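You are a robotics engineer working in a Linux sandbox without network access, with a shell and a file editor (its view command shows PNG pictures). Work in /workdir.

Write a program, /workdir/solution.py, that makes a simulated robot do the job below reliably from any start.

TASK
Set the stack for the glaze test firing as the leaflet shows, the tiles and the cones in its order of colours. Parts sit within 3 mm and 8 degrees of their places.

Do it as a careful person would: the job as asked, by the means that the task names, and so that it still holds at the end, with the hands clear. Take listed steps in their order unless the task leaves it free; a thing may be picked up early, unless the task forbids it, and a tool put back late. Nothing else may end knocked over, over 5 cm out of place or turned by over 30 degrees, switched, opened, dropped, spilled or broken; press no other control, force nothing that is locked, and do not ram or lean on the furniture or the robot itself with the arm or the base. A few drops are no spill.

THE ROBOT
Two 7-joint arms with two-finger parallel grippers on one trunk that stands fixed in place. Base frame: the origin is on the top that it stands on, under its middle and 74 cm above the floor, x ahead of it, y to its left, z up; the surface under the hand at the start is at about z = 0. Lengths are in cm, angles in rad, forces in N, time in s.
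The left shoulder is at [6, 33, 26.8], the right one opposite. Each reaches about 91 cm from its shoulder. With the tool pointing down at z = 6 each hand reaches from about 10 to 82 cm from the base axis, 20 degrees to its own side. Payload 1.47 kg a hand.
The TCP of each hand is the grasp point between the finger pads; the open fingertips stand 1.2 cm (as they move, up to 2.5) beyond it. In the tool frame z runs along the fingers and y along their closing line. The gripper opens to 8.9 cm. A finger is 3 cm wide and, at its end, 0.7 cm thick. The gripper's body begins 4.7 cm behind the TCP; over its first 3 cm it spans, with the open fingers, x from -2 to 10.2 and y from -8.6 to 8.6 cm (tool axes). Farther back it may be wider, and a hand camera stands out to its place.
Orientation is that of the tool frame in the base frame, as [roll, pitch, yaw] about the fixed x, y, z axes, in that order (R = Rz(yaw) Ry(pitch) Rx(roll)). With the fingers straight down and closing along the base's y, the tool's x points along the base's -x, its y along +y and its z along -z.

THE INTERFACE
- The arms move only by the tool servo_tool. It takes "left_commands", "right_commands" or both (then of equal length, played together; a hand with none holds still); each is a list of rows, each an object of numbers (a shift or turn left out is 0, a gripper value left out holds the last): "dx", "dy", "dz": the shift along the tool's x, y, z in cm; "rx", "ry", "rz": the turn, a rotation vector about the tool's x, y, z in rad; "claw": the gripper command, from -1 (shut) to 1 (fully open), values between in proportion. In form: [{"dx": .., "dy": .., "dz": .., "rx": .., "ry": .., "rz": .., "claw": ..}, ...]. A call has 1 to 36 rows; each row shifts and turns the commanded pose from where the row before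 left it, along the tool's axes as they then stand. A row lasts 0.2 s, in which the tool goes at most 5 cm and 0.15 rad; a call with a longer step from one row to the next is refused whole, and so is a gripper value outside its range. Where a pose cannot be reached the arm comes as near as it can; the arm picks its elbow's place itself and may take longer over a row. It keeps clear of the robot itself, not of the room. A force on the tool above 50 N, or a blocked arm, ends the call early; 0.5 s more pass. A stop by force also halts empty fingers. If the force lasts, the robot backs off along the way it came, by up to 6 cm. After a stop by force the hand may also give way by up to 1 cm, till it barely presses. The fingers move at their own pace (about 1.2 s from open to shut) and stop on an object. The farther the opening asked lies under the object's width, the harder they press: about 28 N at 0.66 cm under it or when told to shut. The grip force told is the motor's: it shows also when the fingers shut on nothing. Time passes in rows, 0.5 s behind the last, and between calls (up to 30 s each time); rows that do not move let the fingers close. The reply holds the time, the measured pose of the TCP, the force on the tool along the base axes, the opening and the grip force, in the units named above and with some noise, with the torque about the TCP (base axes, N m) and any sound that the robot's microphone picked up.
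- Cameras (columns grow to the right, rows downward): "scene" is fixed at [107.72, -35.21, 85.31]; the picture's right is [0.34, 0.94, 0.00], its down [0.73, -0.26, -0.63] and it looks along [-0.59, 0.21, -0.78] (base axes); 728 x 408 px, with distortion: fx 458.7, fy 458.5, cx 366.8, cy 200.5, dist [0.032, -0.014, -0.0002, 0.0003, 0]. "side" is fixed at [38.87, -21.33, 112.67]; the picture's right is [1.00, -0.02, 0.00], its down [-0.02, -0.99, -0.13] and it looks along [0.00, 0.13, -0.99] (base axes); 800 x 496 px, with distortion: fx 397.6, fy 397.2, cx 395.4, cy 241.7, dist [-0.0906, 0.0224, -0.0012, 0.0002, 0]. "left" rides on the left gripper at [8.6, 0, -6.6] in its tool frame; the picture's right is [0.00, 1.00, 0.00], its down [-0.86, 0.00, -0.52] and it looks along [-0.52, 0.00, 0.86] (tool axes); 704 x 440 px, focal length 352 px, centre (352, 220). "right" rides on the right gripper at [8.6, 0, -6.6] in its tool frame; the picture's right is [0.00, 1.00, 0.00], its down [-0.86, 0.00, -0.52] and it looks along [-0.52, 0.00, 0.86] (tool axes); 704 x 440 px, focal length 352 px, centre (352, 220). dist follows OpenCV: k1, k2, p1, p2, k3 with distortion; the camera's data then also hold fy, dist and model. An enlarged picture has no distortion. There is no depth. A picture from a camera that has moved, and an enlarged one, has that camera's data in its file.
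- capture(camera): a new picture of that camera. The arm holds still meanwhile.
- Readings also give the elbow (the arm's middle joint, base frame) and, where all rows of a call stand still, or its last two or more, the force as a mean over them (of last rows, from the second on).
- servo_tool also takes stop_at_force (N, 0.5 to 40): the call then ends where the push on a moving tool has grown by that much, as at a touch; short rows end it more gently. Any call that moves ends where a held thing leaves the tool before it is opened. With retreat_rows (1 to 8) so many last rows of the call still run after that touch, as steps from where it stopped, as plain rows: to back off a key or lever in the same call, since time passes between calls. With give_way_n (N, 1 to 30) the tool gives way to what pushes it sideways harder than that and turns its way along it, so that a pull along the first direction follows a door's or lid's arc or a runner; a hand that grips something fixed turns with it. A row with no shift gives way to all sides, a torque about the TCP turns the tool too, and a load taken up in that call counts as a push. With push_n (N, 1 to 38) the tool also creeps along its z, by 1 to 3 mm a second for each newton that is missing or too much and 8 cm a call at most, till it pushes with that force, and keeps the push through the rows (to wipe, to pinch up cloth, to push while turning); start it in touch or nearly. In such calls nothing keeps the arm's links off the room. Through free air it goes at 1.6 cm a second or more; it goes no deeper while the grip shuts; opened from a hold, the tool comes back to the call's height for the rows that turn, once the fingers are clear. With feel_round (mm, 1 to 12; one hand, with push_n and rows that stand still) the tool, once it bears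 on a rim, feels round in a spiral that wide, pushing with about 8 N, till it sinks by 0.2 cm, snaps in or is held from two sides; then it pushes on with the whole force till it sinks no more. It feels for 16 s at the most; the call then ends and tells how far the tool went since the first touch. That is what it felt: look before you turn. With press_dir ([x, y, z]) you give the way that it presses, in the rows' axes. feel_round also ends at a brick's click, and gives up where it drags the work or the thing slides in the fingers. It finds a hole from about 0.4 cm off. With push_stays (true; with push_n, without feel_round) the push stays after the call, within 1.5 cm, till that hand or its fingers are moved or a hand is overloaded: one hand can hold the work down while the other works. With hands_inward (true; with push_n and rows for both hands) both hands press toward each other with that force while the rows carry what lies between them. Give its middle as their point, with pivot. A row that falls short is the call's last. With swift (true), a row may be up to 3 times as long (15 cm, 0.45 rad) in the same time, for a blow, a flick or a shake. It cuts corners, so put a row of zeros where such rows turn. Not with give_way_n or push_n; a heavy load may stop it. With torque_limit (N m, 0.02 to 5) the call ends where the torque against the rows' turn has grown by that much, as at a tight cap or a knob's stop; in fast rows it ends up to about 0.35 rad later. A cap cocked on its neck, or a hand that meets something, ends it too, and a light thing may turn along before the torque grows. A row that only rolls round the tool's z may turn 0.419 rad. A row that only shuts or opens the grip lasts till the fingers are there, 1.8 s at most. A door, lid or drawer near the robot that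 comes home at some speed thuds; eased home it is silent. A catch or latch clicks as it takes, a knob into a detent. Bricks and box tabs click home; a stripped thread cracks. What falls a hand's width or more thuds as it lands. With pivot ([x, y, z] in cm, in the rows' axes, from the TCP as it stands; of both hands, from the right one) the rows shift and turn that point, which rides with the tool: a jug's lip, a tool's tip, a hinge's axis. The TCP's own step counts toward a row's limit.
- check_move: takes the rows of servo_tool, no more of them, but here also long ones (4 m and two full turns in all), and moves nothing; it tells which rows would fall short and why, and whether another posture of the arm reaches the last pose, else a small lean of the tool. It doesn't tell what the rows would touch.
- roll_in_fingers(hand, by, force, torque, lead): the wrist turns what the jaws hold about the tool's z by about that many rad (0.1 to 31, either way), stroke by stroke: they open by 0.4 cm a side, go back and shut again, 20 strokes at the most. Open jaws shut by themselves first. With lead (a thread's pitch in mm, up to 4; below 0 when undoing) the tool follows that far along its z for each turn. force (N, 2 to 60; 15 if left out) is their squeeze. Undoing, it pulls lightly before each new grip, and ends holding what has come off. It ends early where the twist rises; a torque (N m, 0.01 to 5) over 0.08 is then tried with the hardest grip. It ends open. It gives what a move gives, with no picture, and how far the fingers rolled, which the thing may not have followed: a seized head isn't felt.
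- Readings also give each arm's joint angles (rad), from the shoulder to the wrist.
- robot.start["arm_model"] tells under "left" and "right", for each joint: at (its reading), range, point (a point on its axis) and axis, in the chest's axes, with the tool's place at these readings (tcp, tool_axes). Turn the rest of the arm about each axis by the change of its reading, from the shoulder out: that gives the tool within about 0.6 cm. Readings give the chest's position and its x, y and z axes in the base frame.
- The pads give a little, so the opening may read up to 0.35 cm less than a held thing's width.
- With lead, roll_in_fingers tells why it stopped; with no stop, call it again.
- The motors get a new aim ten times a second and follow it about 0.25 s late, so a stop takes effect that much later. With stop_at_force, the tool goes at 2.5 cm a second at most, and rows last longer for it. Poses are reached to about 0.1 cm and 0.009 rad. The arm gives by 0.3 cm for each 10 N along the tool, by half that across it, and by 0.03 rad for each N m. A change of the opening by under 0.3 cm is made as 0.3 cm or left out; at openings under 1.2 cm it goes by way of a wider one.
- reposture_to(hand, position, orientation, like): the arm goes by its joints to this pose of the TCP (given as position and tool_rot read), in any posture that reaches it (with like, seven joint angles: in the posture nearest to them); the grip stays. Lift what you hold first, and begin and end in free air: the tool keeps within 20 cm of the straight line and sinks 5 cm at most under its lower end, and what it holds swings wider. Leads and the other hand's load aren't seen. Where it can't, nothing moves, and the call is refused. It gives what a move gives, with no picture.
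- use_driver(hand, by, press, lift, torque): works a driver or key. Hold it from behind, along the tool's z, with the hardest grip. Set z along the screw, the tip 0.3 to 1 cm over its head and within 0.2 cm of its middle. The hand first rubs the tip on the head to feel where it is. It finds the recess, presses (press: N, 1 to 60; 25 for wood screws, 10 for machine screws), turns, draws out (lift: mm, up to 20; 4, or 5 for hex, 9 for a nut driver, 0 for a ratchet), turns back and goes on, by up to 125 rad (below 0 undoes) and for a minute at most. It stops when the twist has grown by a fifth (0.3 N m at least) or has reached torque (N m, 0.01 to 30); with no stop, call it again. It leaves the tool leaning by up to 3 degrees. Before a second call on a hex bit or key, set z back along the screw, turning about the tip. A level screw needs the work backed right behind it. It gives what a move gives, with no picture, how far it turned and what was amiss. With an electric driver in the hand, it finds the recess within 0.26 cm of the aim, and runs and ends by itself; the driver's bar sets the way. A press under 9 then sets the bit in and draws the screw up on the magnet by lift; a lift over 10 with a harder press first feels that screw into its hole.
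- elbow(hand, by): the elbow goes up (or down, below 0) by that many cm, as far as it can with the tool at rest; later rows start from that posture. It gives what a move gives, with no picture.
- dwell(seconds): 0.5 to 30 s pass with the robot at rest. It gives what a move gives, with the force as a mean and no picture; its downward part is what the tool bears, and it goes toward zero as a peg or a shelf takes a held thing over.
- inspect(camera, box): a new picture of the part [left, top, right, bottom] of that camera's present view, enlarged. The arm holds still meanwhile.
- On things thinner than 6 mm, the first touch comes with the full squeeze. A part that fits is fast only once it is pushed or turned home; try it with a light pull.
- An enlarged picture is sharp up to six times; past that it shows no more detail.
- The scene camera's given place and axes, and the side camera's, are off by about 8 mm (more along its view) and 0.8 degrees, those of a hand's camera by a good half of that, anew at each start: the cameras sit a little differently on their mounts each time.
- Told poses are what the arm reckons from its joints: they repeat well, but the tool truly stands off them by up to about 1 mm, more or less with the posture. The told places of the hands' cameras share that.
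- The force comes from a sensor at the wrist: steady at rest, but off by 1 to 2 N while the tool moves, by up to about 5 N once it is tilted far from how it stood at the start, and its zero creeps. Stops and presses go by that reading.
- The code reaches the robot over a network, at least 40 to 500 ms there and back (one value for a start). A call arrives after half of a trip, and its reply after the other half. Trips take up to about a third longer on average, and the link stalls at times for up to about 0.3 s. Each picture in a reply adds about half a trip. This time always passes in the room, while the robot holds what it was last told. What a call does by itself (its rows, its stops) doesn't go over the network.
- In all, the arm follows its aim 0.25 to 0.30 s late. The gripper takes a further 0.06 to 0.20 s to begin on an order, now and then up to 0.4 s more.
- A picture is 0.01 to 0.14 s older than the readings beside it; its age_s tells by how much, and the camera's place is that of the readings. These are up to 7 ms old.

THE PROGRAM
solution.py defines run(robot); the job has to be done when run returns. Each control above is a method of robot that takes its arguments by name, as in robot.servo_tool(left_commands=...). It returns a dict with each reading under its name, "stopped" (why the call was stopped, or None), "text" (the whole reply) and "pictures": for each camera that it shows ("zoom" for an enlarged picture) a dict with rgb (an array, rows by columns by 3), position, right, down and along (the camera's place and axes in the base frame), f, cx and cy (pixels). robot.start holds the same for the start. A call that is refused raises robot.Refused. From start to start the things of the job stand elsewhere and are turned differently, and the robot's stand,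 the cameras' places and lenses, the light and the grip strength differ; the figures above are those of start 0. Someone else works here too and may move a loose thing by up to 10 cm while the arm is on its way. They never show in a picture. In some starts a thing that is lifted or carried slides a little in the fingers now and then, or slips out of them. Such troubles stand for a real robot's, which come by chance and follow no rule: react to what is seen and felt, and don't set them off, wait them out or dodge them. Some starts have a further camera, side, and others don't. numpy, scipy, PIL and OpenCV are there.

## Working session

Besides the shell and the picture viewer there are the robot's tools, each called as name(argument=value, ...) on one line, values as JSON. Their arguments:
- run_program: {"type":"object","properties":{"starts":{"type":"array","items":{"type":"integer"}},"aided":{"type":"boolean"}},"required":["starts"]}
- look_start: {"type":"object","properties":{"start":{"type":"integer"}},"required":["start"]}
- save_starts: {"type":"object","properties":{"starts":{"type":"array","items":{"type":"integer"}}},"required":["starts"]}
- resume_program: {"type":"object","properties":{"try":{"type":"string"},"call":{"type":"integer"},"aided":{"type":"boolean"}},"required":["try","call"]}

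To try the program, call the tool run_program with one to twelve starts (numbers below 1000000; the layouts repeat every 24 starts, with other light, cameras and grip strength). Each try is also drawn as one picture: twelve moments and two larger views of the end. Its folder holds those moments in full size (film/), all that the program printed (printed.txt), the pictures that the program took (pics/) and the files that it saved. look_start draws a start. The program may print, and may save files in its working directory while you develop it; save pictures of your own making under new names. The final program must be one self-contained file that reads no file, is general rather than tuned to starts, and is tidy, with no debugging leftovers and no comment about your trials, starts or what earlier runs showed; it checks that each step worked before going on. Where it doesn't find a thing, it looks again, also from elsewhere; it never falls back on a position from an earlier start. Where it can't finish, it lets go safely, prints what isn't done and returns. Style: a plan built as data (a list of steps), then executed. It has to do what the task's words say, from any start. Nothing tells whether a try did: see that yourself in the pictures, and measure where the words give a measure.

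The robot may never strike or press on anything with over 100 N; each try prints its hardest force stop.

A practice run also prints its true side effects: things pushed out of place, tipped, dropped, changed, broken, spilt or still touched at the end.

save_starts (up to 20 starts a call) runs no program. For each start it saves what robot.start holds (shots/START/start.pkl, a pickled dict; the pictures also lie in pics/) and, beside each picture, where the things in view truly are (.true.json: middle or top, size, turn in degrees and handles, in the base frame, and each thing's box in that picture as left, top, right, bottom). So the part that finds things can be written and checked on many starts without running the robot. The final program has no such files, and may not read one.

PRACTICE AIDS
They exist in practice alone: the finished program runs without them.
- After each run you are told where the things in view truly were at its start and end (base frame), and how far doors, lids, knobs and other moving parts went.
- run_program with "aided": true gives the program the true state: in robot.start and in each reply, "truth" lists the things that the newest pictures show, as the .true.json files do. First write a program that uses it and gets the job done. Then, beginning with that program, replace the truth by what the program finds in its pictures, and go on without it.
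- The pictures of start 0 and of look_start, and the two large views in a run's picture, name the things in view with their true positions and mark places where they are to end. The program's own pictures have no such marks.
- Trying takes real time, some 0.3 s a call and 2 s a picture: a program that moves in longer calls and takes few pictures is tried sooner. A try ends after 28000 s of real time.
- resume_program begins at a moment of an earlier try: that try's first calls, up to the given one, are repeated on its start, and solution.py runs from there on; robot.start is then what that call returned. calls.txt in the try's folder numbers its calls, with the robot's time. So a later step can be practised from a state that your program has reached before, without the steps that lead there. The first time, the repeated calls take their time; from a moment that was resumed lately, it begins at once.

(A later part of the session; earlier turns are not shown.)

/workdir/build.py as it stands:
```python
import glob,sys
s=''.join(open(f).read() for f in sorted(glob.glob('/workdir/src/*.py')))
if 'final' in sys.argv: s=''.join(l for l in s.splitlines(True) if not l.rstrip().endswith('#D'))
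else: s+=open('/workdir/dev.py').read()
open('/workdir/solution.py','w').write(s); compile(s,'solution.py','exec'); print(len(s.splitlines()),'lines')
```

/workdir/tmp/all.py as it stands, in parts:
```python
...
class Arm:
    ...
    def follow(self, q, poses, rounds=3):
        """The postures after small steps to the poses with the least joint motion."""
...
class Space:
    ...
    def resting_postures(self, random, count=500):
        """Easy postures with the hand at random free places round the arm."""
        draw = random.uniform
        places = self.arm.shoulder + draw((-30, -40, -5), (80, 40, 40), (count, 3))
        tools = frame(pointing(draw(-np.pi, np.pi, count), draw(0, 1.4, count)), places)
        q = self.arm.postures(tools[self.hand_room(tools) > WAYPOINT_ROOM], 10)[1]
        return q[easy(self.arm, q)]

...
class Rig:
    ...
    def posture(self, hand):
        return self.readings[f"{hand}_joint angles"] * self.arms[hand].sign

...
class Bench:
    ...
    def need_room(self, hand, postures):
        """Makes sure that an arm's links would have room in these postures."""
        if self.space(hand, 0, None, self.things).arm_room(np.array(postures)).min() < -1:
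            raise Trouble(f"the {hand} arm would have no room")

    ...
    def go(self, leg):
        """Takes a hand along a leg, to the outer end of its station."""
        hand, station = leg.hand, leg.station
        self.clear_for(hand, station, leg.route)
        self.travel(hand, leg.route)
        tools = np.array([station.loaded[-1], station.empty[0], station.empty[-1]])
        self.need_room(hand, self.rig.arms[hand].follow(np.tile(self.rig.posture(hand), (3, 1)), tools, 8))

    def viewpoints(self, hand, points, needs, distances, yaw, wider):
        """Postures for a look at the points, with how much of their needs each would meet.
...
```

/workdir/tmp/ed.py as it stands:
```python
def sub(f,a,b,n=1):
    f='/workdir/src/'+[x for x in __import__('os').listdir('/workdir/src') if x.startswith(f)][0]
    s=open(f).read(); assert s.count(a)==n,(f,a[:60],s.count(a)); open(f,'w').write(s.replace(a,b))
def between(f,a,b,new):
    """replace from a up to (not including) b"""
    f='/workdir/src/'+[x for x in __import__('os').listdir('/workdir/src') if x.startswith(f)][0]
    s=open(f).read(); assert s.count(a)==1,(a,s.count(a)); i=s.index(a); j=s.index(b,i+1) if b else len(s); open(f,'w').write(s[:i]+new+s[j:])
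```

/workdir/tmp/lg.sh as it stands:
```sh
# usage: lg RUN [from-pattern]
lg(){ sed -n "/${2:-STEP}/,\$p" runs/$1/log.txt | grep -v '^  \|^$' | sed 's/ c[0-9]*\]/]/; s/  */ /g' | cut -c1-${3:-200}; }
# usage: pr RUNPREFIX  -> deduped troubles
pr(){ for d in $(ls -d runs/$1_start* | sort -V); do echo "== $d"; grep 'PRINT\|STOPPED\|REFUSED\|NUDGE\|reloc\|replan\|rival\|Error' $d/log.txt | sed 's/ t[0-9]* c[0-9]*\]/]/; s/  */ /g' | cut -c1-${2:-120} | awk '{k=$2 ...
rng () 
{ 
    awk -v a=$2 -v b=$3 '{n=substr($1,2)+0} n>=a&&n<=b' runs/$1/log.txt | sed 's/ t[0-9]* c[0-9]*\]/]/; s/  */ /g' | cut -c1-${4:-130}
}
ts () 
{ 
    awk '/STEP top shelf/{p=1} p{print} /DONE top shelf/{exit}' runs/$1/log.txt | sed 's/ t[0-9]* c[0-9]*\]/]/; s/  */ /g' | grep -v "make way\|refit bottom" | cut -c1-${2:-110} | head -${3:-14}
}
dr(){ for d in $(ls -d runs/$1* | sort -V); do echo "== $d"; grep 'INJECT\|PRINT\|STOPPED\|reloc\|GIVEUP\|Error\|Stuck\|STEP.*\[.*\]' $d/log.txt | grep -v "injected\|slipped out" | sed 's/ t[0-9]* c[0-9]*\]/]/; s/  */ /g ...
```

```bash
cd /workdir/tmp; export OMP_NUM_THREADS=1 OPENBLAS_NUM_THREADS=1; cd .. && python build.py && awk 'length>104{print FILENAME": "FNR}' src/*.py; sed -n '/def usable/,/def shortened/p' src/50_space.py; cd tmp; (SEED=1 python kin.py 10 13 8 9 > k1.txt 2>&1 & SEED=1 python kin.py 23 21 19 3 7 > k2.txt 2>&1; wait); cat k1.txt k2.txt | cut -c1-300
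```

```text
2837 lines
src/50_space.py: 178
src/65_table.py: 55
src/70_bench.py: 110
src/70_bench.py: 221
src/70_bench.py: 251
src/70_bench.py: 271
src/70_bench.py: 291
src/80_handler.py: 47
src/80_handler.py: 53
src/80_handler.py: 69
src/80_handler.py: 118
src/80_handler.py: 176
src/80_handler.py: 244
src/80_handler.py: 319
src/99_run.py: 75
src/99_run.py: 129
src/99_run.py: 155
    def usable(self, q, ends, room=WAYPOINT_ROOM):
        """Those of some postures that have room, and are no harder to take than those at the ends."""
        q = q[(self.arm.room_in_joints(q) > 0.12) & (self.lean(self.arm.tool(q)) < 0.05)
              & (sag(self.arm, q) < max(0, *sag(self.arm, ends)))
              & (np.outer(q[:, 5], [1, *np.sign(ends[:, 5])]).max(1) > BENT_WRIST)]
        return q[self.room(q) > room] if len(q) else q

    def waypoints(self, start, goal, spread, random):
        """Free postures scattered round the way between two postures."""
        ends = np.array([start, goal])
        high = [self.raised(ends, height) for height in (6, 12, 22)]
        share = random.uniform(0, 1, (90, 1)).round(1)
        q = high[1][0] + share * (high[1][1] - high[1][0]) + random.normal(0, spread, (90, 7))
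        for _ in range(4 if self.load and self.load.kind is TOP_SHELF else 0):
            loads = self.arm.tool(q) @ self.load.pose
            level = frame(spin(2, np.arctan2(loads[:, 1, 0], loads[:, 0, 0])), loads[:, :3, 3])
            q = self.arm.follow(q, level @ inverse(self.load.pose), 2)
        return self.usable(np.vstack([*high, q]), ends)

    def grow(self, tree, samples):
        """Adds to a tree of (cost, path) the postures that a clear move reaches from a near tip."""
        if len(samples):
            costs, tips = ends_of(tree)
            prices = travel_time(samples[:, None], tips)
            parents = (prices + 0.2 * costs).argmin(1)
            for n in np.flatnonzero(self.passable(tips[parents], samples)):
                cost, path = tree[parents[n]]
                tree.append((cost + prices[n, parents[n]], path + [samples[n]]))

    def resting_postures(self, random, count=500):
        """Easy postures with the hand at random free places round the arm."""
        draw = random.uniform
        places = self.arm.shoulder + draw((-30, -40, -5), (80, 40, 40), (count, 3))
        tools = frame(pointing(draw(-np.pi, np.pi, count), draw(0, 1.4, count)), places)
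        q = self.arm.postures(tools[self.hand_room(tools) > WAYPOINT_ROOM], 10)[1]
        return q[easy(self.arm, q)]

    def sprouts(self, tree, centres, random):
        """Postures into which a tree may grow: toward resting postures, and toward some centres.

        While it is in a tight place, any posture with more room than it has will do.
        """
        tips = ends_of(tree)[1]
        aims = np.vstack([self.resting_postures(random), random.normal(random.choice(centres, 250), 0.6)])
        near = tips[travel_time(aims[:, None], tips).argmin(1)]
        q = near + (aims - near) * random.uniform(0.05, 1.2, (len(aims), 1)).clip(max=1)
        room = min(WAYPOINT_ROOM, self.room(tips[-20:]).max() + 0.05)
        return self.usable(random.permutation(q), tips[:1], room)

    def route(self, start, goal, random, direct=True):
        """Postures that lead from start to goal by clear moves, or None."""
        if direct and self.passable(start[None], goal[None])[0]:
            return [goal]
        if self.load and start[5] * goal[5] < 0:
            return None
        trees = [[(0.0, [start])], [(0.0, [goal])]]
        tried = {(0, 0)}
        for spread in (0.15, 0.3, 0.45, 0.6, 0.8, 0.5, 1.0, 0.7, 1.2):
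            samples = self.waypoints(start, goal, spread, random)
            for tree, other in (trees, trees[::-1]):
                self.grow(tree, samples)
                if spread > 0.45 and not self.load:
                    self.grow(tree, self.sprouts(tree, ends_of(tree + other)[1], random)[:120])
            (out, a), (back, b) = map(ends_of, trees)
            joins = travel_time(a[:, None], b)
            ranking = np.argsort(joins * (2 + len(tried) / 20) + out[:, None] + back, axis=None)
            pairs = (divmod(int(n), len(b)) for n in ranking)
            pairs = list(itertools.islice((pair for pair in pairs if pair not in tried), 80))
            tried.update(pairs)
            i, j = np.reshape(pairs, (-1, 2)).T.astype(int)
            joined = self.passable(a[i], b[j]) if pairs else np.zeros(0, bool)
            if joined.any():
                best = np.where(joined, joins[i, j] + out[i] + back[j], np.inf).argmin()
                return self.shortened(trees[0][i[best]][1] + trees[1][j[best]][1][::-1], direct)
        return None

    def retreat(self, start, points, random):
        """Postures that lead the arm by clear moves well away from some points, or as far as can be."""
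        tree, points = [(0.0, [start])], cKDTree(points)

        def rate(q):
            """How far the arm is from the points, and the merit of that."""
            centres, tools = self.arm.spheres(q)
            far = points.query(centres[:, self.arm.links > 2])[0]
            least = far.min(1)
            return least, (3 * least.clip(max=WELL_AWAY) + least.clip(max=26) + far.clip(max=26).mean(1)
                           - 4 * tools[:, 2, 2] - 1.5 * travel_time(q, start))

        for n in range(16):
            tips = ends_of(tree)[1]
            least, merits = rate(tips)
            if n != 1 and least[merits.argmax()] > WELL_AWAY - n / 4:
                break
            q = self.sprouts(tree, tips[np.argsort(-merits)[:3 * n + 3]], random)
            self.grow(tree, q[np.argsort(random.normal(0, 5 * n, len(q)) - rate(q)[1])[:80]])
        return self.shortened(tree[rate(ends_of(tree)[1])[1].argmax()][1], True)

    def shortened(self, path, direct):
10 1 cpu 54 way 11 moves 94 t 224 []
13 1 cpu 72 way 17 moves 99 t 242 ['handover']
8 1 cpu 55 way 14 moves 91 t 228 []
9 1 cpu 84 way 17 moves 93 t 226 []
23 1 cpu 66 way 6 moves 85 t 231 ['0 of 2 views of top shelf', 'handover', 'handover']
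21 1 cpu 78 way 7 moves 99 t 233 ['0 of 2 views of top shelf', 'handover', 'handover']
19 1 cpu 62 way 16 moves 99 t 257 ['handover']
3 1 cpu 64 way 8 moves 82 t 229 ['pick prop gap 3.0', 'handover']
7 1 cpu 74 way 11 moves 81 t 195 ['1 of 2 views of top shelf', 'handover']
```

```bash
cd /workdir/tmp; cat > e86.py <<'E'
from ed import *
sub('50','''        aims = np.vstack([self.resting_postures(random), random.normal(random.choice(centres, 250), 0.6)])
''','''        scattered = random.normal(random.choice(centres, 250), 0.6)
        aims = np.vstack([self.resting_postures(random), scattered])
''')
sub('70','''        tools = np.array([station.loaded[-1], station.empty[0], station.empty[-1]])
        self.need_room(hand, self.rig.arms[hand].follow(np.tile(self.rig.posture(hand), (3, 1)), tools, 8))
''','''        tools = np.array([station.loaded[-1], station.empty[0], station.empty[-1]])
        now = np.tile(self.rig.posture(hand), (len(tools), 1))
        self.need_room(hand, self.rig.arms[hand].follow(now, tools, 8))
''')
E
python e86.py; cd ..; awk 'length>104 && !/#D$/{print FILENAME": "FNR": "$0}' src/*.py; python build.py
```

```text
2839 lines
```

run_program(starts=[95,91,104,105,106,109,114,115,117,119,110,103], aided=true)

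```text
start 95: the program ran to its end; ended at 1014 s after 532 calls; force stops 0; side effects: none; picture: runs/028_start95/film.png
truly, at the start (base frame, cm): marked bottom shelf middle [37.2, -21.0, 0.8], turned -46.0 degrees; spigot prop middle [19.0, -26.7, 3.0], turned 70.0 degrees; prop extension middle [9.1, -6.8, 1.4], turned -41.0 degrees; spigot prop middle [2.8, 12.5, 3.0], turned 108.0 degrees; prop extension middle [2.0, -12.0, 1.4], turned -118.0 degrees; spigot prop middle [15.6, -15.9, 3.0], turned -58.0 degrees; prop extension middle [29.8, 18.7, 1.4], turned 156.0 degrees; slotted tile setter middle [19.1, -6.4, 1.0], turned -42.0 degrees; blue trial tile middle [22.8, 0.9, 3.6], turned -57.0 degrees; green trial tile middle [25.9, -4.0, 3.6], turned -57.0 degrees; red trial tile middle [19.7, 5.8, 3.6], turned -57.0 degrees; thin top shelf middle [60.6, -35.3, 3.3], turned -43.0 degrees; cone plaque middle [72.1, -48.0, 0.8], turned 36.0 degrees; yellow witness cone middle [40.7, -39.6, 3.0], turned -75.0 degrees; pink witness cone middle [33.1, -34.7, 3.0], turned -46.0 degrees; grey witness cone middle [42.3, -55.7, 3.0], turned 29.0 degrees
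truly, at the end (base frame, cm): marked bottom shelf middle [37.2, -21.0, 0.8], turned -46.0 degrees; spigot prop middle [41.7, -16.7, 4.6], turned -21.0 degrees; prop extension middle [41.8, -16.7, 8.0], turned -27.0 degrees; spigot prop middle [38.7, -31.3, 4.6], turned -163.0 degrees; prop extension middle [38.7, -31.2, 8.0], turned 170.0 degrees; blue trial tile middle [33.6, -17.7, 5.2], turned -46.0 degrees; green trial tile middle [37.1, -21.2, 5.2], turned 135.0 degrees; red trial tile middle [40.5, -24.7, 5.2], turned -46.0 degrees; thin top shelf middle [37.4, -20.9, 9.9], turned -46.0 degrees; cone plaque middle [33.4, -22.1, 11.1], turned -45.0 degrees; yellow witness cone middle [31.1, -19.8, 13.9], turned -45.0 degrees; pink witness cone middle [33.2, -22.5, 13.9], turned -165.0 degrees; grey witness cone middle [35.3, -24.5, 13.9], turned 75.0 degrees; trial cup middle [40.8, -20.3, 13.0], turned 8.0 degrees; leaflet middle [55.5, 2.5, 13.3], turned -40.0 degrees; batten rest middle [60.4, -35.4, 1.4], turned -43.0 degrees
sim 1014 real 2361 cpu 199 calls 531

start 91: the program ran to its end; ended at 948 s after 506 calls; force stops 0; side effects: none; picture: runs/028_start91/film.png
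truly, at the start (base frame, cm): marked bottom shelf middle [49.2, 7.3, 0.8], turned 0.0 degrees; spigot prop middle [30.9, 0.6, 3.0], turned 104.0 degrees; prop extension middle [17.1, -2.8, 1.4], turned -8.0 degrees; spigot prop middle [22.3, 31.7, 3.0], turned -6.0 degrees; prop extension middle [2.7, -11.4, 1.4], turned 179.0 degrees; spigot prop middle [17.5, -8.0, 3.0], turned 79.0 degrees; prop extension middle [28.2, 22.9, 1.4], turned 76.0 degrees; slotted tile setter middle [17.0, 5.5, 1.0], turned 162.0 degrees; blue trial tile middle [24.5, 15.3, 3.6], turned -1.0 degrees; green trial tile middle [30.3, 15.2, 3.6], turned -1.0 degrees; red trial tile middle [18.7, 15.5, 3.6], turned -1.0 degrees; thin top shelf middle [79.1, 7.1, 3.3], turned -17.0 degrees; cone plaque middle [64.4, -25.0, 0.8], turned -57.0 degrees; yellow witness cone middle [64.6, -3.8, 3.0], turned -92.0 degrees; pink witness cone middle [53.3, -19.1, 3.0], turned -173.0 degrees; grey witness cone middle [68.8, -12.8, 3.0], turned 81.0 degrees
truly, at the end (base frame, cm): marked bottom shelf middle [49.2, 7.3, 0.8], turned 0.0 degrees; spigot prop middle [49.2, 13.4, 4.6], turned 134.0 degrees; prop extension middle [41.0, 1.0, 8.0], turned -52.0 degrees; spigot prop middle [57.6, 1.1, 4.6], turned -21.0 degrees; prop extension middle [57.6, 1.1, 8.0], turned 29.0 degrees; spigot prop middle [41.0, 1.0, 4.6], turned 124.0 degrees; prop extension middle [49.2, 13.5, 8.0], turned 61.0 degrees; slotted tile setter middle [49.2, 7.1, 2.6], turned 180.0 degrees; blue trial tile middle [44.3, 7.1, 5.2], turned 0.0 degrees; green trial tile middle [49.2, 7.1, 5.2], turned 0.0 degrees; red trial tile middle [54.1, 7.1, 5.2], turned 0.0 degrees; thin top shelf middle [49.2, 7.3, 9.9],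 turned -180.0 degrees; cone plaque middle [47.2, 3.7, 11.1], turned 0.0 degrees; yellow witness cone middle [44.1, 3.6, 13.9], turned 0.0 degrees; pink witness cone middle [47.5, 3.2, 13.9], turned -120.0 degrees; grey witness cone middle [50.2, 3.3, 13.9], turned 120.0 degrees
sim 948 real 2254 cpu 152 calls 506

start 104: the program ran to its end; ended at 132 s after 64 calls; force stops 0; side effects: none; picture: runs/028_start104/film.png
truly, at the start (base frame, cm): marked bottom shelf middle [57.1, -3.7, 0.8], turned 74.0 degrees; spigot prop middle [40.6, -19.4, 3.0], turned 19.0 degrees; prop extension middle [36.0, 0.6, 1.4], turned -72.0 degrees; spigot prop middle [25.5, 2.1, 3.0], turned -98.0 degrees; prop extension middle [31.7, 9.1, 1.4], turned -30.0 degrees; spigot prop middle [35.1, 21.4, 3.0], turned -87.0 degrees; prop extension middle [28.9, -21.2, 1.4], turned -28.0 degrees; slotted tile setter middle [29.8, -7.5, 1.0], turned 25.0 degrees; blue trial tile middle [32.7, 15.2, 3.6], turned 2.0 degrees; green trial tile middle [38.5, 15.4, 3.6], turned 2.0 degrees; red trial tile middle [26.9, 15.1, 3.6], turned 2.0 degrees; thin top shelf middle [85.2, 5.2, 3.3], turned 4.0 degrees; cone plaque middle [73.9, -22.3, 0.8], turned -104.0 degrees; yellow witness cone middle [76.2, 17.0, 3.0], turned -77.0 degrees; pink witness cone middle [93.7, -26.1, 3.0], turned 169.0 degrees; grey witness cone middle [85.7, -22.8, 3.0], turned 89.0 degrees
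truly, at the end (base frame, cm): marked bottom shelf middle [57.1, -3.7, 0.8], turned 74.0 degrees; spigot prop middle [40.6, -19.4, 3.0], turned 19.0 degrees; prop extension middle [36.0, 0.6, 1.4], turned -72.0 degrees; spigot prop middle [25.5, 2.1, 3.0], turned -98.0 degrees; prop extension middle [31.7, 9.1, 1.4], turned -30.0 degrees; spigot prop middle [35.1, 21.4, 3.0], turned -87.0 degrees; prop extension middle [28.9, -21.2, 1.4], turned -28.0 degrees; slotted tile setter middle [29.8, -7.5, 1.0], turned 25.0 degrees; blue trial tile middle [32.7, 15.2, 3.6], turned 2.0 degrees; green trial tile middle [38.5, 15.4, 3.6], turned 2.0 degrees; red trial tile middle [26.9, 15.1, 3.6], turned 2.0 degrees; thin top shelf middle [85.2, 5.2, 3.3], turned 4.0 degrees; cone plaque middle [73.9, -22.3, 0.8], turned -104.0 degrees; yellow witness cone middle [76.2, 17.0, 3.0], turned -77.0 degrees; pink witness cone middle [93.7, -26.1, 3.0], turned 169.0 degrees; grey witness cone middle [85.7, -22.8, 3.0], turned 89.0 degrees
sim 132 real 311 cpu 36 calls 64

start 105: the program ran to its end; ended at 933 s after 441 calls; force stops 0; side effects: none; picture: runs/028_start105/film.png
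truly, at the start (base frame, cm): marked bottom shelf middle [57.7, 3.7, 0.8], turned 0.0 degrees; spigot prop middle [20.3, 5.3, 3.0], turned 29.0 degrees; prop extension middle [36.1, 29.0, 1.4], turned -68.0 degrees; spigot prop middle [34.0, -20.7, 3.0], turned 168.0 degrees; prop extension middle [49.0, -15.0, 1.4], turned -140.0 degrees; spigot prop middle [24.1, -4.6, 3.0], turned -41.0 degrees; prop extension middle [53.4, -24.0, 1.4], turned 101.0 degrees; slotted tile setter middle [35.8, -1.7, 1.0], turned -18.0 degrees; blue trial tile middle [31.1, 15.8, 3.6], turned 3.0 degrees; green trial tile middle [36.9, 16.1, 3.6], turned 3.0 degrees; red trial tile middle [25.3, 15.5, 3.6], turned 3.0 degrees; thin top shelf middle [84.4, 8.2, 3.3], turned -5.0 degrees; cone plaque middle [81.2, -15.3, 0.8], turned 114.0 degrees; yellow witness cone middle [79.4, -6.3, 3.0], turned 28.0 degrees; pink witness cone middle [61.5, -19.0, 3.0], turned 2.0 degrees; grey witness cone middle [74.2, -14.3, 3.0], turned -32.0 degrees
truly, at the end (base frame, cm): marked bottom shelf middle [57.7, 3.7, 0.8], turned 0.0 degrees; spigot prop middle [66.0, -2.5, 4.6], turned -61.0 degrees; prop extension middle [66.0, -2.5, 8.0], turned -128.0 degrees; spigot prop middle [49.4, -2.5, 4.6], turned -177.0 degrees; prop extension middle [57.8, 9.9, 8.0], turned -111.0 degrees; spigot prop middle [57.7, 9.9, 4.6], turned -87.0 degrees; prop extension middle [49.5, -2.5, 8.0], turned 130.0 degrees; slotted tile setter middle [57.7, 3.5, 2.6], turned 0.0 degrees; blue trial tile middle [52.8, 3.6, 5.2], turned 0.0 degrees; green trial tile middle [57.8, 3.5, 5.2], turned 0.0 degrees; red trial tile middle [62.6, 3.5, 5.2], turned 0.0 degrees; thin top shelf middle [57.8, 3.7,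 9.9], turned -1.0 degrees; cone plaque middle [55.8, 0.1, 11.1], turned 0.0 degrees; yellow witness cone middle [52.6, 0.1, 13.9], turned -1.0 degrees; pink witness cone middle [55.8, 0.1, 13.9], turned 0.0 degrees; grey witness cone middle [59.1, 0.0, 13.9], turned -1.0 degrees
sim 932 real 2066 cpu 146 calls 441

start 106: the program ran to its end; ended at 854 s after 467 calls; force stops 0; side effects: none; picture: runs/028_start106/film.png
truly, at the start (base frame, cm): marked bottom shelf middle [45.6, -5.1, 0.8], turned -90.0 degrees; spigot prop middle [41.4, 10.8, 3.0], turned -51.0 degrees; prop extension middle [32.7, 30.5, 1.4], turned 29.0 degrees; spigot prop middle [13.1, 10.1, 3.0], turned 78.0 degrees; prop extension middle [7.8, 3.0, 1.4], turned 68.0 degrees; spigot prop middle [11.0, 22.7, 3.0], turned 69.0 degrees; prop extension middle [50.2, 11.1, 1.4], turned -8.0 degrees; slotted tile setter middle [24.0, -3.0, 1.0], turned -119.0 degrees; blue trial tile middle [26.6, 12.7, 3.6], turned -2.0 degrees; green trial tile middle [32.4, 12.5, 3.6], turned -2.0 degrees; red trial tile middle [20.8, 12.9, 3.6], turned -2.0 degrees; thin top shelf middle [80.9, 7.2, 3.3], turned 14.0 degrees; cone plaque middle [71.5, -11.8, 0.8], turned 86.0 degrees; yellow witness cone middle [52.5, -20.8, 3.0], turned -95.0 degrees; pink witness cone middle [59.6, -20.3, 3.0], turned 179.0 degrees; grey witness cone middle [86.1, -15.6, 3.0], turned 103.0 degrees
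truly, at the end (base frame, cm): marked bottom shelf middle [45.6, -5.1, 0.8], turned -90.0 degrees; spigot prop middle [51.8, -4.9, 4.6], turned -65.0 degrees; prop extension middle [39.3, 3.1, 8.0], turned -60.0 degrees; spigot prop middle [39.3, 3.2, 4.6], turned 18.0 degrees; prop extension middle [39.4, -13.3, 8.0], turned 24.0 degrees; spigot prop middle [39.4, -13.4, 4.6], turned 99.0 degrees; prop extension middle [51.8, -4.9, 8.0], turned -23.0 degrees; slotted tile setter middle [45.3, -5.0, 2.6], turned -89.0 degrees; blue trial tile middle [45.3, -0.2, 5.2], turned -90.0 degrees; green trial tile middle [45.4, -5.0, 5.2], turned -89.0 degrees; red trial tile middle [45.4, -10.0, 5.2], turned -89.0 degrees; thin top shelf middle [45.6, -5.1, 9.9], turned 91.0 degrees; cone plaque middle [42.0, -3.2, 11.1], turned -88.0 degrees; yellow witness cone middle [41.8, 0.0, 13.9], turned -89.0 degrees; pink witness cone middle [41.5, -3.5, 13.9], turned 152.0 degrees; grey witness cone middle [41.6, -6.6, 13.9], turned 152.0 degrees
sim 854 real 1961 cpu 129 calls 467

start 109: the program ran to its end; ended at 859 s after 430 calls; force stops 0; side effects: none; picture: runs/028_start109/film.png
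truly, at the start (base frame, cm): marked bottom shelf middle [45.9, 3.8, 0.8], turned 90.0 degrees; spigot prop middle [55.7, -18.6, 3.0], turned 21.0 degrees; prop extension middle [21.3, 6.0, 1.4], turned 44.0 degrees; spigot prop middle [29.9, -18.1, 3.0], turned -158.0 degrees; prop extension middle [3.8, -7.6, 1.4], turned -103.0 degrees; spigot prop middle [13.1, -10.6, 3.0], turned 24.0 degrees; prop extension middle [19.9, -4.0, 1.4], turned -162.0 degrees; slotted tile setter middle [30.0, 11.7, 1.0], turned 77.0 degrees; blue trial tile middle [15.1, 16.3, 3.6], turned 0.0 degrees; green trial tile middle [20.9, 16.3, 3.6], turned 0.0 degrees; red trial tile middle [9.3, 16.3, 3.6], turned 0.0 degrees; thin top shelf middle [68.0, 5.7, 3.3], turned -6.0 degrees; cone plaque middle [42.2, -14.0, 0.8], turned 9.0 degrees; yellow witness cone middle [66.4, -25.2, 3.0], turned 68.0 degrees; pink witness cone middle [63.3, -19.9, 3.0], turned 81.0 degrees; grey witness cone middle [84.0, 3.5, 3.0], turned 14.0 degrees
truly, at the end (base frame, cm): marked bottom shelf middle [45.9, 3.8, 0.8], turned 90.0 degrees; spigot prop middle [52.2, -4.4, 4.6], turned 22.0 degrees; prop extension middle [39.7, 3.9, 8.0], turned 15.0 degrees; spigot prop middle [39.8, 3.9, 4.6], turned -127.0 degrees; prop extension middle [51.9, 12.2, 8.0], turned -164.0 degrees; spigot prop middle [52.0, 12.2, 4.6], turned 99.0 degrees; prop extension middle [52.2, -4.3, 8.0], turned 153.0 degrees; slotted tile setter middle [46.1, 3.8, 2.6], turned 90.0 degrees; blue trial tile middle [46.1, -1.1, 5.2], turned 90.0 degrees; green trial tile middle [46.0, 3.8, 5.2], turned 91.0 degrees; red trial tile middle [46.1, 8.6, 5.2], turned 91.0 degrees; thin top shelf middle [45.9, 3.9, 9.9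], turned 90.0 degrees; cone plaque middle [49.5, 1.9, 11.1], turned 90.0 degrees; yellow witness cone middle [49.4, -1.3, 13.9], turned 91.0 degrees; pink witness cone middle [49.5, 2.0, 13.9], turned 91.0 degrees; grey witness cone middle [49.9, 5.3, 13.9], turned -30.0 degrees
sim 858 real 2059 cpu 137 calls 430

start 114: the program ran to its end; ended at 917 s after 488 calls; force stops 0; side effects: none; picture: runs/028_start114/film.png
truly, at the start (base frame, cm): marked bottom shelf middle [52.8, 4.2, 0.8], turned 4.0 degrees; spigot prop middle [34.8, -19.4, 3.0], turned 56.0 degrees; prop extension middle [9.3, 9.8, 1.4], turned -153.0 degrees; spigot prop middle [7.7, -8.4, 3.0], turned -153.0 degrees; prop extension middle [19.1, -4.0, 1.4], turned -46.0 degrees; spigot prop middle [25.2, 25.1, 3.0], turned 56.0 degrees; prop extension middle [16.1, -16.9, 1.4], turned 13.0 degrees; slotted tile setter middle [26.0, 4.7, 1.0], turned 18.0 degrees; blue trial tile middle [26.4, 13.6, 3.6], turned -7.0 degrees; green trial tile middle [32.2, 12.8, 3.6], turned -7.0 degrees; red trial tile middle [20.7, 14.3, 3.6], turned -7.0 degrees; thin top shelf middle [77.5, 9.1, 3.3], turned -4.0 degrees; cone plaque middle [67.6, -18.8, 0.8], turned -46.0 degrees; yellow witness cone middle [71.5, -30.0, 3.0], turned -175.0 degrees; pink witness cone middle [88.4, -14.0, 3.0], turned 161.0 degrees; grey witness cone middle [72.6, -7.5, 3.0], turned 35.0 degrees
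truly, at the end (base frame, cm): marked bottom shelf middle [52.8, 4.2, 0.8], turned 4.0 degrees; spigot prop middle [45.1, -2.6, 4.6], turned 90.0 degrees; prop extension middle [61.5, -1.3, 8.0], turned 152.0 degrees; spigot prop middle [61.6, -1.3, 4.6], turned -29.0 degrees; prop extension middle [52.3, 10.5, 8.0], turned -101.0 degrees; spigot prop middle [52.3, 10.5, 4.6], turned 15.0 degrees; prop extension middle [45.1, -2.6, 8.0], turned 63.0 degrees; slotted tile setter middle [52.8, 4.0, 2.6], turned 4.0 degrees; blue trial tile middle [48.0, 3.6, 5.2], turned 5.0 degrees; green trial tile middle [52.8, 3.9, 5.2], turned 5.0 degrees; red trial tile middle [57.8, 4.3, 5.2], turned 5.0 degrees; thin top shelf middle [52.9, 4.4, 9.9], turned 5.0 degrees; cone plaque middle [51.1, 0.6, 11.1], turned 5.0 degrees; yellow witness cone middle [48.2, -0.1, 13.9], turned -115.0 degrees; pink witness cone middle [51.3, 0.2, 13.9], turned -115.0 degrees; grey witness cone middle [54.3, 0.8, 13.9], turned 5.0 degrees
sim 917 real 2085 cpu 153 calls 488

start 115: the program ran to its end; ended at 929 s after 466 calls; force stops 0; side effects: none; picture: runs/028_start115/film.png
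truly, at the start (base frame, cm): marked bottom shelf middle [49.2, 7.3, 0.8], turned 0.0 degrees; spigot prop middle [30.9, 0.6, 3.0], turned 104.0 degrees; prop extension middle [17.1, -2.8, 1.4], turned -8.0 degrees; spigot prop middle [22.3, 31.7, 3.0], turned -6.0 degrees; prop extension middle [2.7, -11.4, 1.4], turned 179.0 degrees; spigot prop middle [17.5, -8.0, 3.0], turned 79.0 degrees; prop extension middle [28.2, 22.9, 1.4], turned 76.0 degrees; slotted tile setter middle [17.0, 5.5, 1.0], turned 162.0 degrees; blue trial tile middle [24.5, 15.3, 3.6], turned -1.0 degrees; green trial tile middle [30.3, 15.2, 3.6], turned -1.0 degrees; red trial tile middle [18.7, 15.5, 3.6], turned -1.0 degrees; thin top shelf middle [79.1, 7.1, 3.3], turned -17.0 degrees; cone plaque middle [64.4, -25.0, 0.8], turned -57.0 degrees; yellow witness cone middle [64.6, -3.8, 3.0], turned -92.0 degrees; pink witness cone middle [53.3, -19.1, 3.0], turned -173.0 degrees; grey witness cone middle [68.8, -12.8, 3.0], turned 81.0 degrees
truly, at the end (base frame, cm): marked bottom shelf middle [49.2, 7.3, 0.8], turned 0.0 degrees; spigot prop middle [49.3, 13.4, 4.6], turned 133.0 degrees; prop extension middle [40.9, 1.1, 8.0], turned -52.0 degrees; spigot prop middle [57.5, 1.1, 4.6], turned -20.0 degrees; prop extension middle [57.6, 1.1, 8.0], turned 29.0 degrees; spigot prop middle [40.9, 1.1, 4.6], turned 154.0 degrees; prop extension middle [49.3, 13.4, 8.0], turned 60.0 degrees; slotted tile setter middle [49.2, 7.1, 2.6], turned 180.0 degrees; blue trial tile middle [44.3, 7.1, 5.2], turned 0.0 degrees; green trial tile middle [49.1, 7.1, 5.2], turned 0.0 degrees; red trial tile middle [54.1, 7.1, 5.2], turned 1.0 degrees; thin top shelf middle [49.2, 7.3, 9.9],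 turned 180.0 degrees; cone plaque middle [47.3, 3.6, 11.1], turned 0.0 degrees; yellow witness cone middle [44.3, 3.2, 13.9], turned -120.0 degrees; pink witness cone middle [47.4, 3.2, 13.9], turned -119.0 degrees; grey witness cone middle [50.2, 3.2, 13.9], turned 120.0 degrees
sim 928 real 2112 cpu 143 calls 465

start 117: the program ran to its end; ended at 1008 s after 472 calls; force stops 0; side effects: none; picture: runs/028_start117/film.png
truly, at the start (base frame, cm): marked bottom shelf middle [40.0, 0.5, 0.8], turned 0.0 degrees; spigot prop middle [39.5, -14.4, 3.0], turned 48.0 degrees; prop extension middle [14.8, -4.1, 1.4], turned 153.0 degrees; spigot prop middle [30.5, -25.0, 3.0], turned 52.0 degrees; prop extension middle [-3.9, -11.1, 1.4], turned 76.0 degrees; spigot prop middle [24.8, -0.7, 3.0], turned 13.0 degrees; prop extension middle [4.2, -8.4, 1.4], turned 138.0 degrees; slotted tile setter middle [2.3, -19.8, 1.0], turned 8.0 degrees; blue trial tile middle [14.2, 10.9, 3.6], turned 8.0 degrees; green trial tile middle [20.0, 11.7, 3.6], turned 8.0 degrees; red trial tile middle [8.5, 10.0, 3.6], turned 8.0 degrees; thin top shelf middle [67.8, 7.6, 3.3], turned -17.0 degrees; cone plaque middle [47.1, -27.2, 0.8], turned -75.0 degrees; yellow witness cone middle [34.9, -12.1, 3.0], turned -2.0 degrees; pink witness cone middle [49.7, 15.5, 3.0], turned 80.0 degrees; grey witness cone middle [82.6, 5.0, 3.0], turned -16.0 degrees
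truly, at the end (base frame, cm): marked bottom shelf middle [40.0, 0.5, 0.8], turned 0.0 degrees; spigot prop middle [31.9, -5.8, 4.6], turned 63.0 degrees; prop extension middle [40.1, 6.7, 8.0], turned 108.0 degrees; spigot prop middle [48.3, -5.7, 4.6], turned 67.0 degrees; prop extension middle [48.3, -5.8, 8.0], turned -14.0 degrees; spigot prop middle [40.1, 6.7, 4.6], turned -17.0 degrees; prop extension middle [31.9, -5.7, 8.0], turned 78.0 degrees; slotted tile setter middle [40.0, 0.2, 2.6], turned 0.0 degrees; blue trial tile middle [35.1, 0.2, 5.2], turned -1.0 degrees; green trial tile middle [40.0, 0.2, 5.2], turned 0.0 degrees; red trial tile middle [44.9, 0.2, 5.2], turned 1.0 degrees; thin top shelf middle [40.0, 0.7, 9.9], turned 0.0 degrees; cone plaque middle [37.9, -3.1, 11.1], turned 1.0 degrees; yellow witness cone middle [34.8, -3.2, 13.9], turned 1.0 degrees; pink witness cone middle [38.0, -3.1, 13.9], turned 1.0 degrees; grey witness cone middle [41.1, -3.1, 13.9], turned 1.0 degrees
sim 1007 real 2283 cpu 155 calls 472

start 119: the program ran to its end; ended at 915 s after 483 calls; force stops 0; side effects: none; picture: runs/028_start119/film.png
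truly, at the start (base frame, cm): marked bottom shelf middle [37.2, -21.0, 0.8], turned -46.0 degrees; spigot prop middle [19.0, -26.7, 3.0], turned 70.0 degrees; prop extension middle [9.1, -6.8, 1.4], turned -41.0 degrees; spigot prop middle [2.8, 12.5, 3.0], turned 108.0 degrees; prop extension middle [2.0, -12.0, 1.4], turned -118.0 degrees; spigot prop middle [15.6, -15.9, 3.0], turned -58.0 degrees; prop extension middle [29.8, 18.7, 1.4], turned 156.0 degrees; slotted tile setter middle [19.1, -6.4, 1.0], turned -42.0 degrees; blue trial tile middle [22.8, 0.9, 3.6], turned -57.0 degrees; green trial tile middle [25.9, -4.0, 3.6], turned -57.0 degrees; red trial tile middle [19.7, 5.8, 3.6], turned -57.0 degrees; thin top shelf middle [60.6, -35.3, 3.3], turned -43.0 degrees; cone plaque middle [72.1, -48.0, 0.8], turned 36.0 degrees; yellow witness cone middle [40.7, -39.6, 3.0], turned -75.0 degrees; pink witness cone middle [33.1, -34.7, 3.0], turned -46.0 degrees; grey witness cone middle [42.3, -55.7, 3.0], turned 29.0 degrees
truly, at the end (base frame, cm): marked bottom shelf middle [37.2, -21.0, 0.8], turned -46.0 degrees; spigot prop middle [41.7, -16.7, 4.6], turned -5.0 degrees; prop extension middle [41.8, -16.7, 8.0], turned -27.0 degrees; spigot prop middle [38.6, -31.3, 4.6], turned -163.0 degrees; prop extension middle [27.0, -19.3, 8.0], turned -164.0 degrees; spigot prop middle [27.0, -19.3, 4.6], turned -73.0 degrees; prop extension middle [38.6, -31.3, 8.0], turned 51.0 degrees; slotted tile setter middle [37.1, -21.1, 2.6], turned -46.0 degrees; blue trial tile middle [33.8, -17.6, 5.2], turned -46.0 degrees; green trial tile middle [37.1, -21.0, 5.2], turned 134.0 degrees; red trial tile middle [40.6, -24.6, 5.2], turned -45.0 degrees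; thin top shelf middle [37.2, -20.9, 9.9], turned -46.0 degrees; cone plaque middle [33.3, -22.1, 11.1], turned -45.0 degrees; yellow witness cone middle [31.1, -19.8, 13.9], turned -45.0 degrees; pink witness cone middle [33.1, -22.6, 13.9], turned -165.0 degrees; grey witness cone middle [35.2, -24.5, 13.9], turned 75.0 degrees
sim 914 real 2108 cpu 158 calls 483

start 110: the program ran to its end; ended at 912 s after 439 calls; force stops 0; side effects: none; picture: runs/028_start110/film.png
truly, at the start (base frame, cm): marked bottom shelf middle [57.7, -7.7, 0.8], turned -77.0 degrees; spigot prop middle [41.4, -11.3, 3.0], turned 109.0 degrees; prop extension middle [51.5, 15.7, 1.4], turned -152.0 degrees; spigot prop middle [30.1, 6.2, 3.0], turned 90.0 degrees; prop extension middle [35.2, 22.1, 1.4], turned -67.0 degrees; spigot prop middle [21.3, -9.7, 3.0], turned -119.0 degrees; prop extension middle [26.9, -0.5, 1.4], turned 74.0 degrees; slotted tile setter middle [19.7, 22.7, 1.0], turned 106.0 degrees; blue trial tile middle [35.5, 14.5, 3.6], turned 0.0 degrees; green trial tile middle [41.3, 14.5, 3.6], turned 0.0 degrees; red trial tile middle [29.7, 14.5, 3.6], turned 0.0 degrees; thin top shelf middle [88.9, 7.9, 3.3], turned -5.0 degrees; cone plaque middle [61.3, 16.0, 0.8], turned 143.0 degrees; yellow witness cone middle [86.1, -19.4, 3.0], turned 56.0 degrees; pink witness cone middle [71.3, -21.2, 3.0], turned -90.0 degrees; grey witness cone middle [72.3, 5.4, 3.0], turned -118.0 degrees
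truly, at the end (base frame, cm): marked bottom shelf middle [57.7, -7.7, 0.8], turned -77.0 degrees; spigot prop middle [63.7, -6.4, 4.6], turned 121.0 degrees; prop extension middle [63.8, -6.3, 8.0], turned -169.0 degrees; spigot prop middle [49.9, -0.9, 4.6], turned 73.0 degrees; prop extension middle [53.5, -17.2, 8.0], turned -55.0 degrees; spigot prop middle [53.5, -17.1, 4.6], turned -122.0 degrees; prop extension middle [49.9, -0.9, 8.0], turned 42.0 degrees; slotted tile setter middle [57.5, -7.8, 2.6], turned 102.0 degrees; blue trial tile middle [56.5, -3.1, 5.2], turned -78.0 degrees; green trial tile middle [57.5, -7.8, 5.2], turned -78.0 degrees; red trial tile middle [58.6, -12.6, 5.2], turned -78.0 degrees; thin top shelf middle [57.7, -7.6, 9.9], turned -77.0 degrees; cone plaque middle [53.8, -6.5, 11.1], turned -77.0 degrees; yellow witness cone middle [52.6, -3.3, 13.9], turned 41.0 degrees; pink witness cone middle [53.8, -6.5, 13.9], turned -77.0 degrees; grey witness cone middle [54.1, -10.0, 13.9], turned 163.0 degrees
sim 911 real 2113 cpu 117 calls 436

start 103: the program ran to its end; ended at 1010 s after 474 calls; force stops 0; side effects: none; picture: runs/028_start103/film.png
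truly, at the start (base frame, cm): marked bottom shelf middle [24.3, 9.4, 0.8], turned 1.0 degrees; spigot prop middle [25.6, 24.6, 3.0], turned 12.0 degrees; prop extension middle [48.8, -3.2, 1.4], turned 90.0 degrees; spigot prop middle [48.8, 49.8, 3.0], turned 111.0 degrees; prop extension middle [24.8, 47.9, 1.4], turned -177.0 degrees; spigot prop middle [25.9, 34.6, 3.0], turned 89.0 degrees; prop extension middle [7.7, 22.4, 1.4], turned -35.0 degrees; slotted tile setter middle [36.5, 36.2, 1.0], turned 86.0 degrees; blue trial tile middle [44.5, 23.3, 3.6], turned -90.0 degrees; green trial tile middle [44.5, 17.5, 3.6], turned -90.0 degrees; red trial tile middle [44.4, 29.1, 3.6], turned -90.0 degrees; thin top shelf middle [38.6, -23.7, 3.3], turned -93.0 degrees; cone plaque middle [30.9, -42.6, 0.8], turned -87.0 degrees; yellow witness cone middle [31.8, -5.3, 3.0], turned 88.0 degrees; pink witness cone middle [27.4, -10.1, 3.0], turned 167.0 degrees; grey witness cone middle [7.4, -5.9, 3.0], turned -79.0 degrees
truly, at the end (base frame, cm): marked bottom shelf middle [24.3, 9.4, 0.8], turned 1.0 degrees; spigot prop middle [24.1, 15.5, 4.6], turned 13.0 degrees; prop extension middle [16.1, 3.0, 8.0], turned 136.0 degrees; spigot prop middle [32.7, 3.3, 4.6], turned 56.0 degrees; prop extension middle [32.7, 3.4, 8.0], turned -161.0 degrees; spigot prop middle [16.1, 3.0, 4.6], turned 105.0 degrees; prop extension middle [24.1, 15.5, 8.0], turned -34.0 degrees; slotted tile setter middle [24.3, 9.2, 2.6], turned 1.0 degrees; blue trial tile middle [19.4, 9.0, 5.2], turned -179.0 degrees; green trial tile middle [24.3, 9.2, 5.2], turned -179.0 degrees; red trial tile middle [29.3, 9.2, 5.2], turned -180.0 degrees; thin top shelf middle [24.3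, 9.4, 9.9], turned -179.0 degrees; cone plaque middle [22.4, 5.7, 11.1], turned 2.0 degrees; yellow witness cone middle [19.1, 5.2, 13.9], turned 123.0 degrees; pink witness cone middle [22.2, 5.3, 13.9], turned 123.0 degrees; grey witness cone middle [25.7, 5.8, 13.9], turned 3.0 degrees
sim 1010 real 2269 cpu 155 calls 473
```

```bash
cd /workdir; . tmp/lg.sh; pr 028 130 8; cut -c1-200 runs/028_start104/log.txt | tail -32; cd tmp; python t77.py 028; python fin.py 028
```

```text
== runs/028_start91
[170] NUDGE prop 2 0.16 right 1
[202] NUDGE prop 3 0.18 right 1
[286] NUDGE prop 2 0.22 right 1
[506] PRINT The stack is set as the leaflet shows it.
== runs/028_start95
[141] NUDGE prop 1 0.24 left 1
[198] NUDGE prop 3 0.22 right 2
[252] NUDGE prop 2 0.27 left 3
[326] REFUSED reposture_to it found no way there; nothing moved
[515] NUDGE cup 0.28 left 1
[531] PRINT The stack is set as the leaflet shows it.
== runs/028_start103
[253] NUDGE prop 3 0.17 right 1
[298] REFUSED reposture_to it found no way there; nothing moved
[458] NUDGE cup 0.21 right 1
[473] PRINT The stack is set as the leaflet shows it.
== runs/028_start104
[64] PRINT Nothing is set: not found: bottom shelf.
== runs/028_start105
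[441] PRINT The stack is set as the leaflet shows it.
== runs/028_start106
[166] NUDGE prop 2 0.19 right 1
[186] rival 0.57 135 [0.03 0.13] ERR[ 0.16 0.16 -0.08] 0.0
[271] PRINT extension 3: the right hand falls short.
[446] NUDGE cup 0.18 right 1
[467] PRINT The stack is set as the leaflet shows it.
== runs/028_start109
[430] PRINT The stack is set as the leaflet shows it.
== runs/028_start110
[267] REFUSED reposture_to it found no way there; nothing moved
[436] PRINT The stack is set as the leaflet shows it.
== runs/028_start114
[274] rival 0.45 136 [-3.95 2.56] ERR[-3.99 2.61 -0.05] 89.6
[274] replan 1.1833581094052519 0.0060123891816599 -0.4257654022771732
[280] rival 0.54 152 [-0.99 2.35] ERR[-2.11 2.49 -0.05] 89.7
[282] rival 0.53 120 [-2.99 0.19] ERR[-3.03 0.27 -0.05] -1.0
[474] NUDGE plaque 0.16 right 4
[488] PRINT The stack is set as the leaflet shows it.
== runs/028_start115
[193] NUDGE prop 3 0.16 left 1
[195] REFUSED reposture_to it found no way there; nothing moved
[328] NUDGE top shelf 0.19 left 9
[465] PRINT The stack is set as the leaflet shows it.
== runs/028_start117
[459] NUDGE cup 0.26 right 1
[472] PRINT The stack is set as the leaflet shows it.
== runs/028_start119
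[214] NUDGE prop 3 0.17 right 2
[483] PRINT The stack is set as the leaflet shows it.
[15 t24 c10] add bottom shelf []
[15 t24 c10] cover 0 1.0
[17 t30 c10] cover 1 0.536
[20 t38 c11] cover 2 0.386
[22 t43 c11] cover 3 0.26
[24 t47 c11] cover 4 0.18
[26 t52 c11] cover 5 0.171
[26 t52 c15]     bottom shelf []
[26 t52 c15] add bottom shelf []
[26 t52 c15] cover 0 1.0
[28 t60 c16] cover 1 0.557
[30 t66 c16] cover 2 0.372
[32 t69 c16] cover 3 0.292
[34 t72 c16] cover 4 0.24
[37 t76 c16] cover 5 0.178
[40 t80 c24]     bottom shelf []
[40 t80 c24] add bottom shelf []
[40 t80 c24] cover 0 1.0
[42 t91 c24] cover 1 0.498
[44 t93 c24] cover 2 0.347
[46 t95 c24] cover 3 0.276
[48 t100 c24] cover 4 0.221
[50 t102 c24] cover 5 0.169
[52 t104 c35]     bottom shelf []
[52 t104 c35] add bottom shelf []
[52 t104 c35] cover 0 1.0
[54 t117 c35] cover 1 0.537
[56 t119 c36] cover 2 0.344
[58 t121 c36] cover 3 0.265
[60 t126 c36] cover 4 0.208
[62 t129 c36] cover 5 0.175
[64 t132 c36] PRINT Nothing is set: not found: bottom shelf.
028_start103 [] refused [(298, 42)]
028_start110 [] refused [(267, 33), (267, 41), (275, 22)]
028_start115 [] refused [(195, 21)]
028_start95 [] refused [(326, 12)]
start91 set 0.00 tile 0.00 prop 0.14 ext 0.14 top 0.00 plq 0.00 plq/t 0.00 cone 0.13
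start95 set 0.08 tile 0.10 prop 0.20 ext 0.21 top 0.22 plq 0.18 plq/t 0.14 cone 0.19
start103 set 0.00 tile 0.13 prop 0.14 ext 0.14 top 0.00 plq 0.08 plq/t 0.08 cone 0.18/2
start104 set 27.38/49 tile 34.75/72 prop 25.96 ext 22.90 top 29.48/70 plq 20.95/2 plq/t 25.62/72 cone 38.49/25
start105 set 0.00 tile 0.10 prop 0.00 ext 0.10 top 0.10 plq 0.10 plq/t 0.07 cone 0.22
start106 set 0.14 tile 0.10 prop 0.20 ext 0.20 top 0.00 plq 0.10/2 plq/t 0.05 cone 0.22
start109 set 0.00 tile 0.10 prop 0.14 ext 0.22 top 0.10 plq 0.10 plq/t 0.00 cone 0.20
start110 set 0.06 tile 0.16 prop 0.15 ext 0.15 top 0.10 plq 0.08 plq/t 0.07 cone 0.09
start114 set 0.01 tile 0.11 prop 0.15 ext 0.15 top 0.22 plq 0.14 plq/t 0.13 cone 0.13
start115 set 0.00 tile 0.10 prop 0.14 ext 0.14 top 0.00 plq 0.14 plq/t 0.14 cone 0.12
start117 set 0.10 tile 0.10 prop 0.22 ext 0.20 top 0.20 plq 0.10 plq/t 0.22 cone 0.10
start119 set 0.06 tile 0.15 prop 0.10 ext 0.14 top 0.10 plq 0.09 plq/t 0.16 cone 0.20
```

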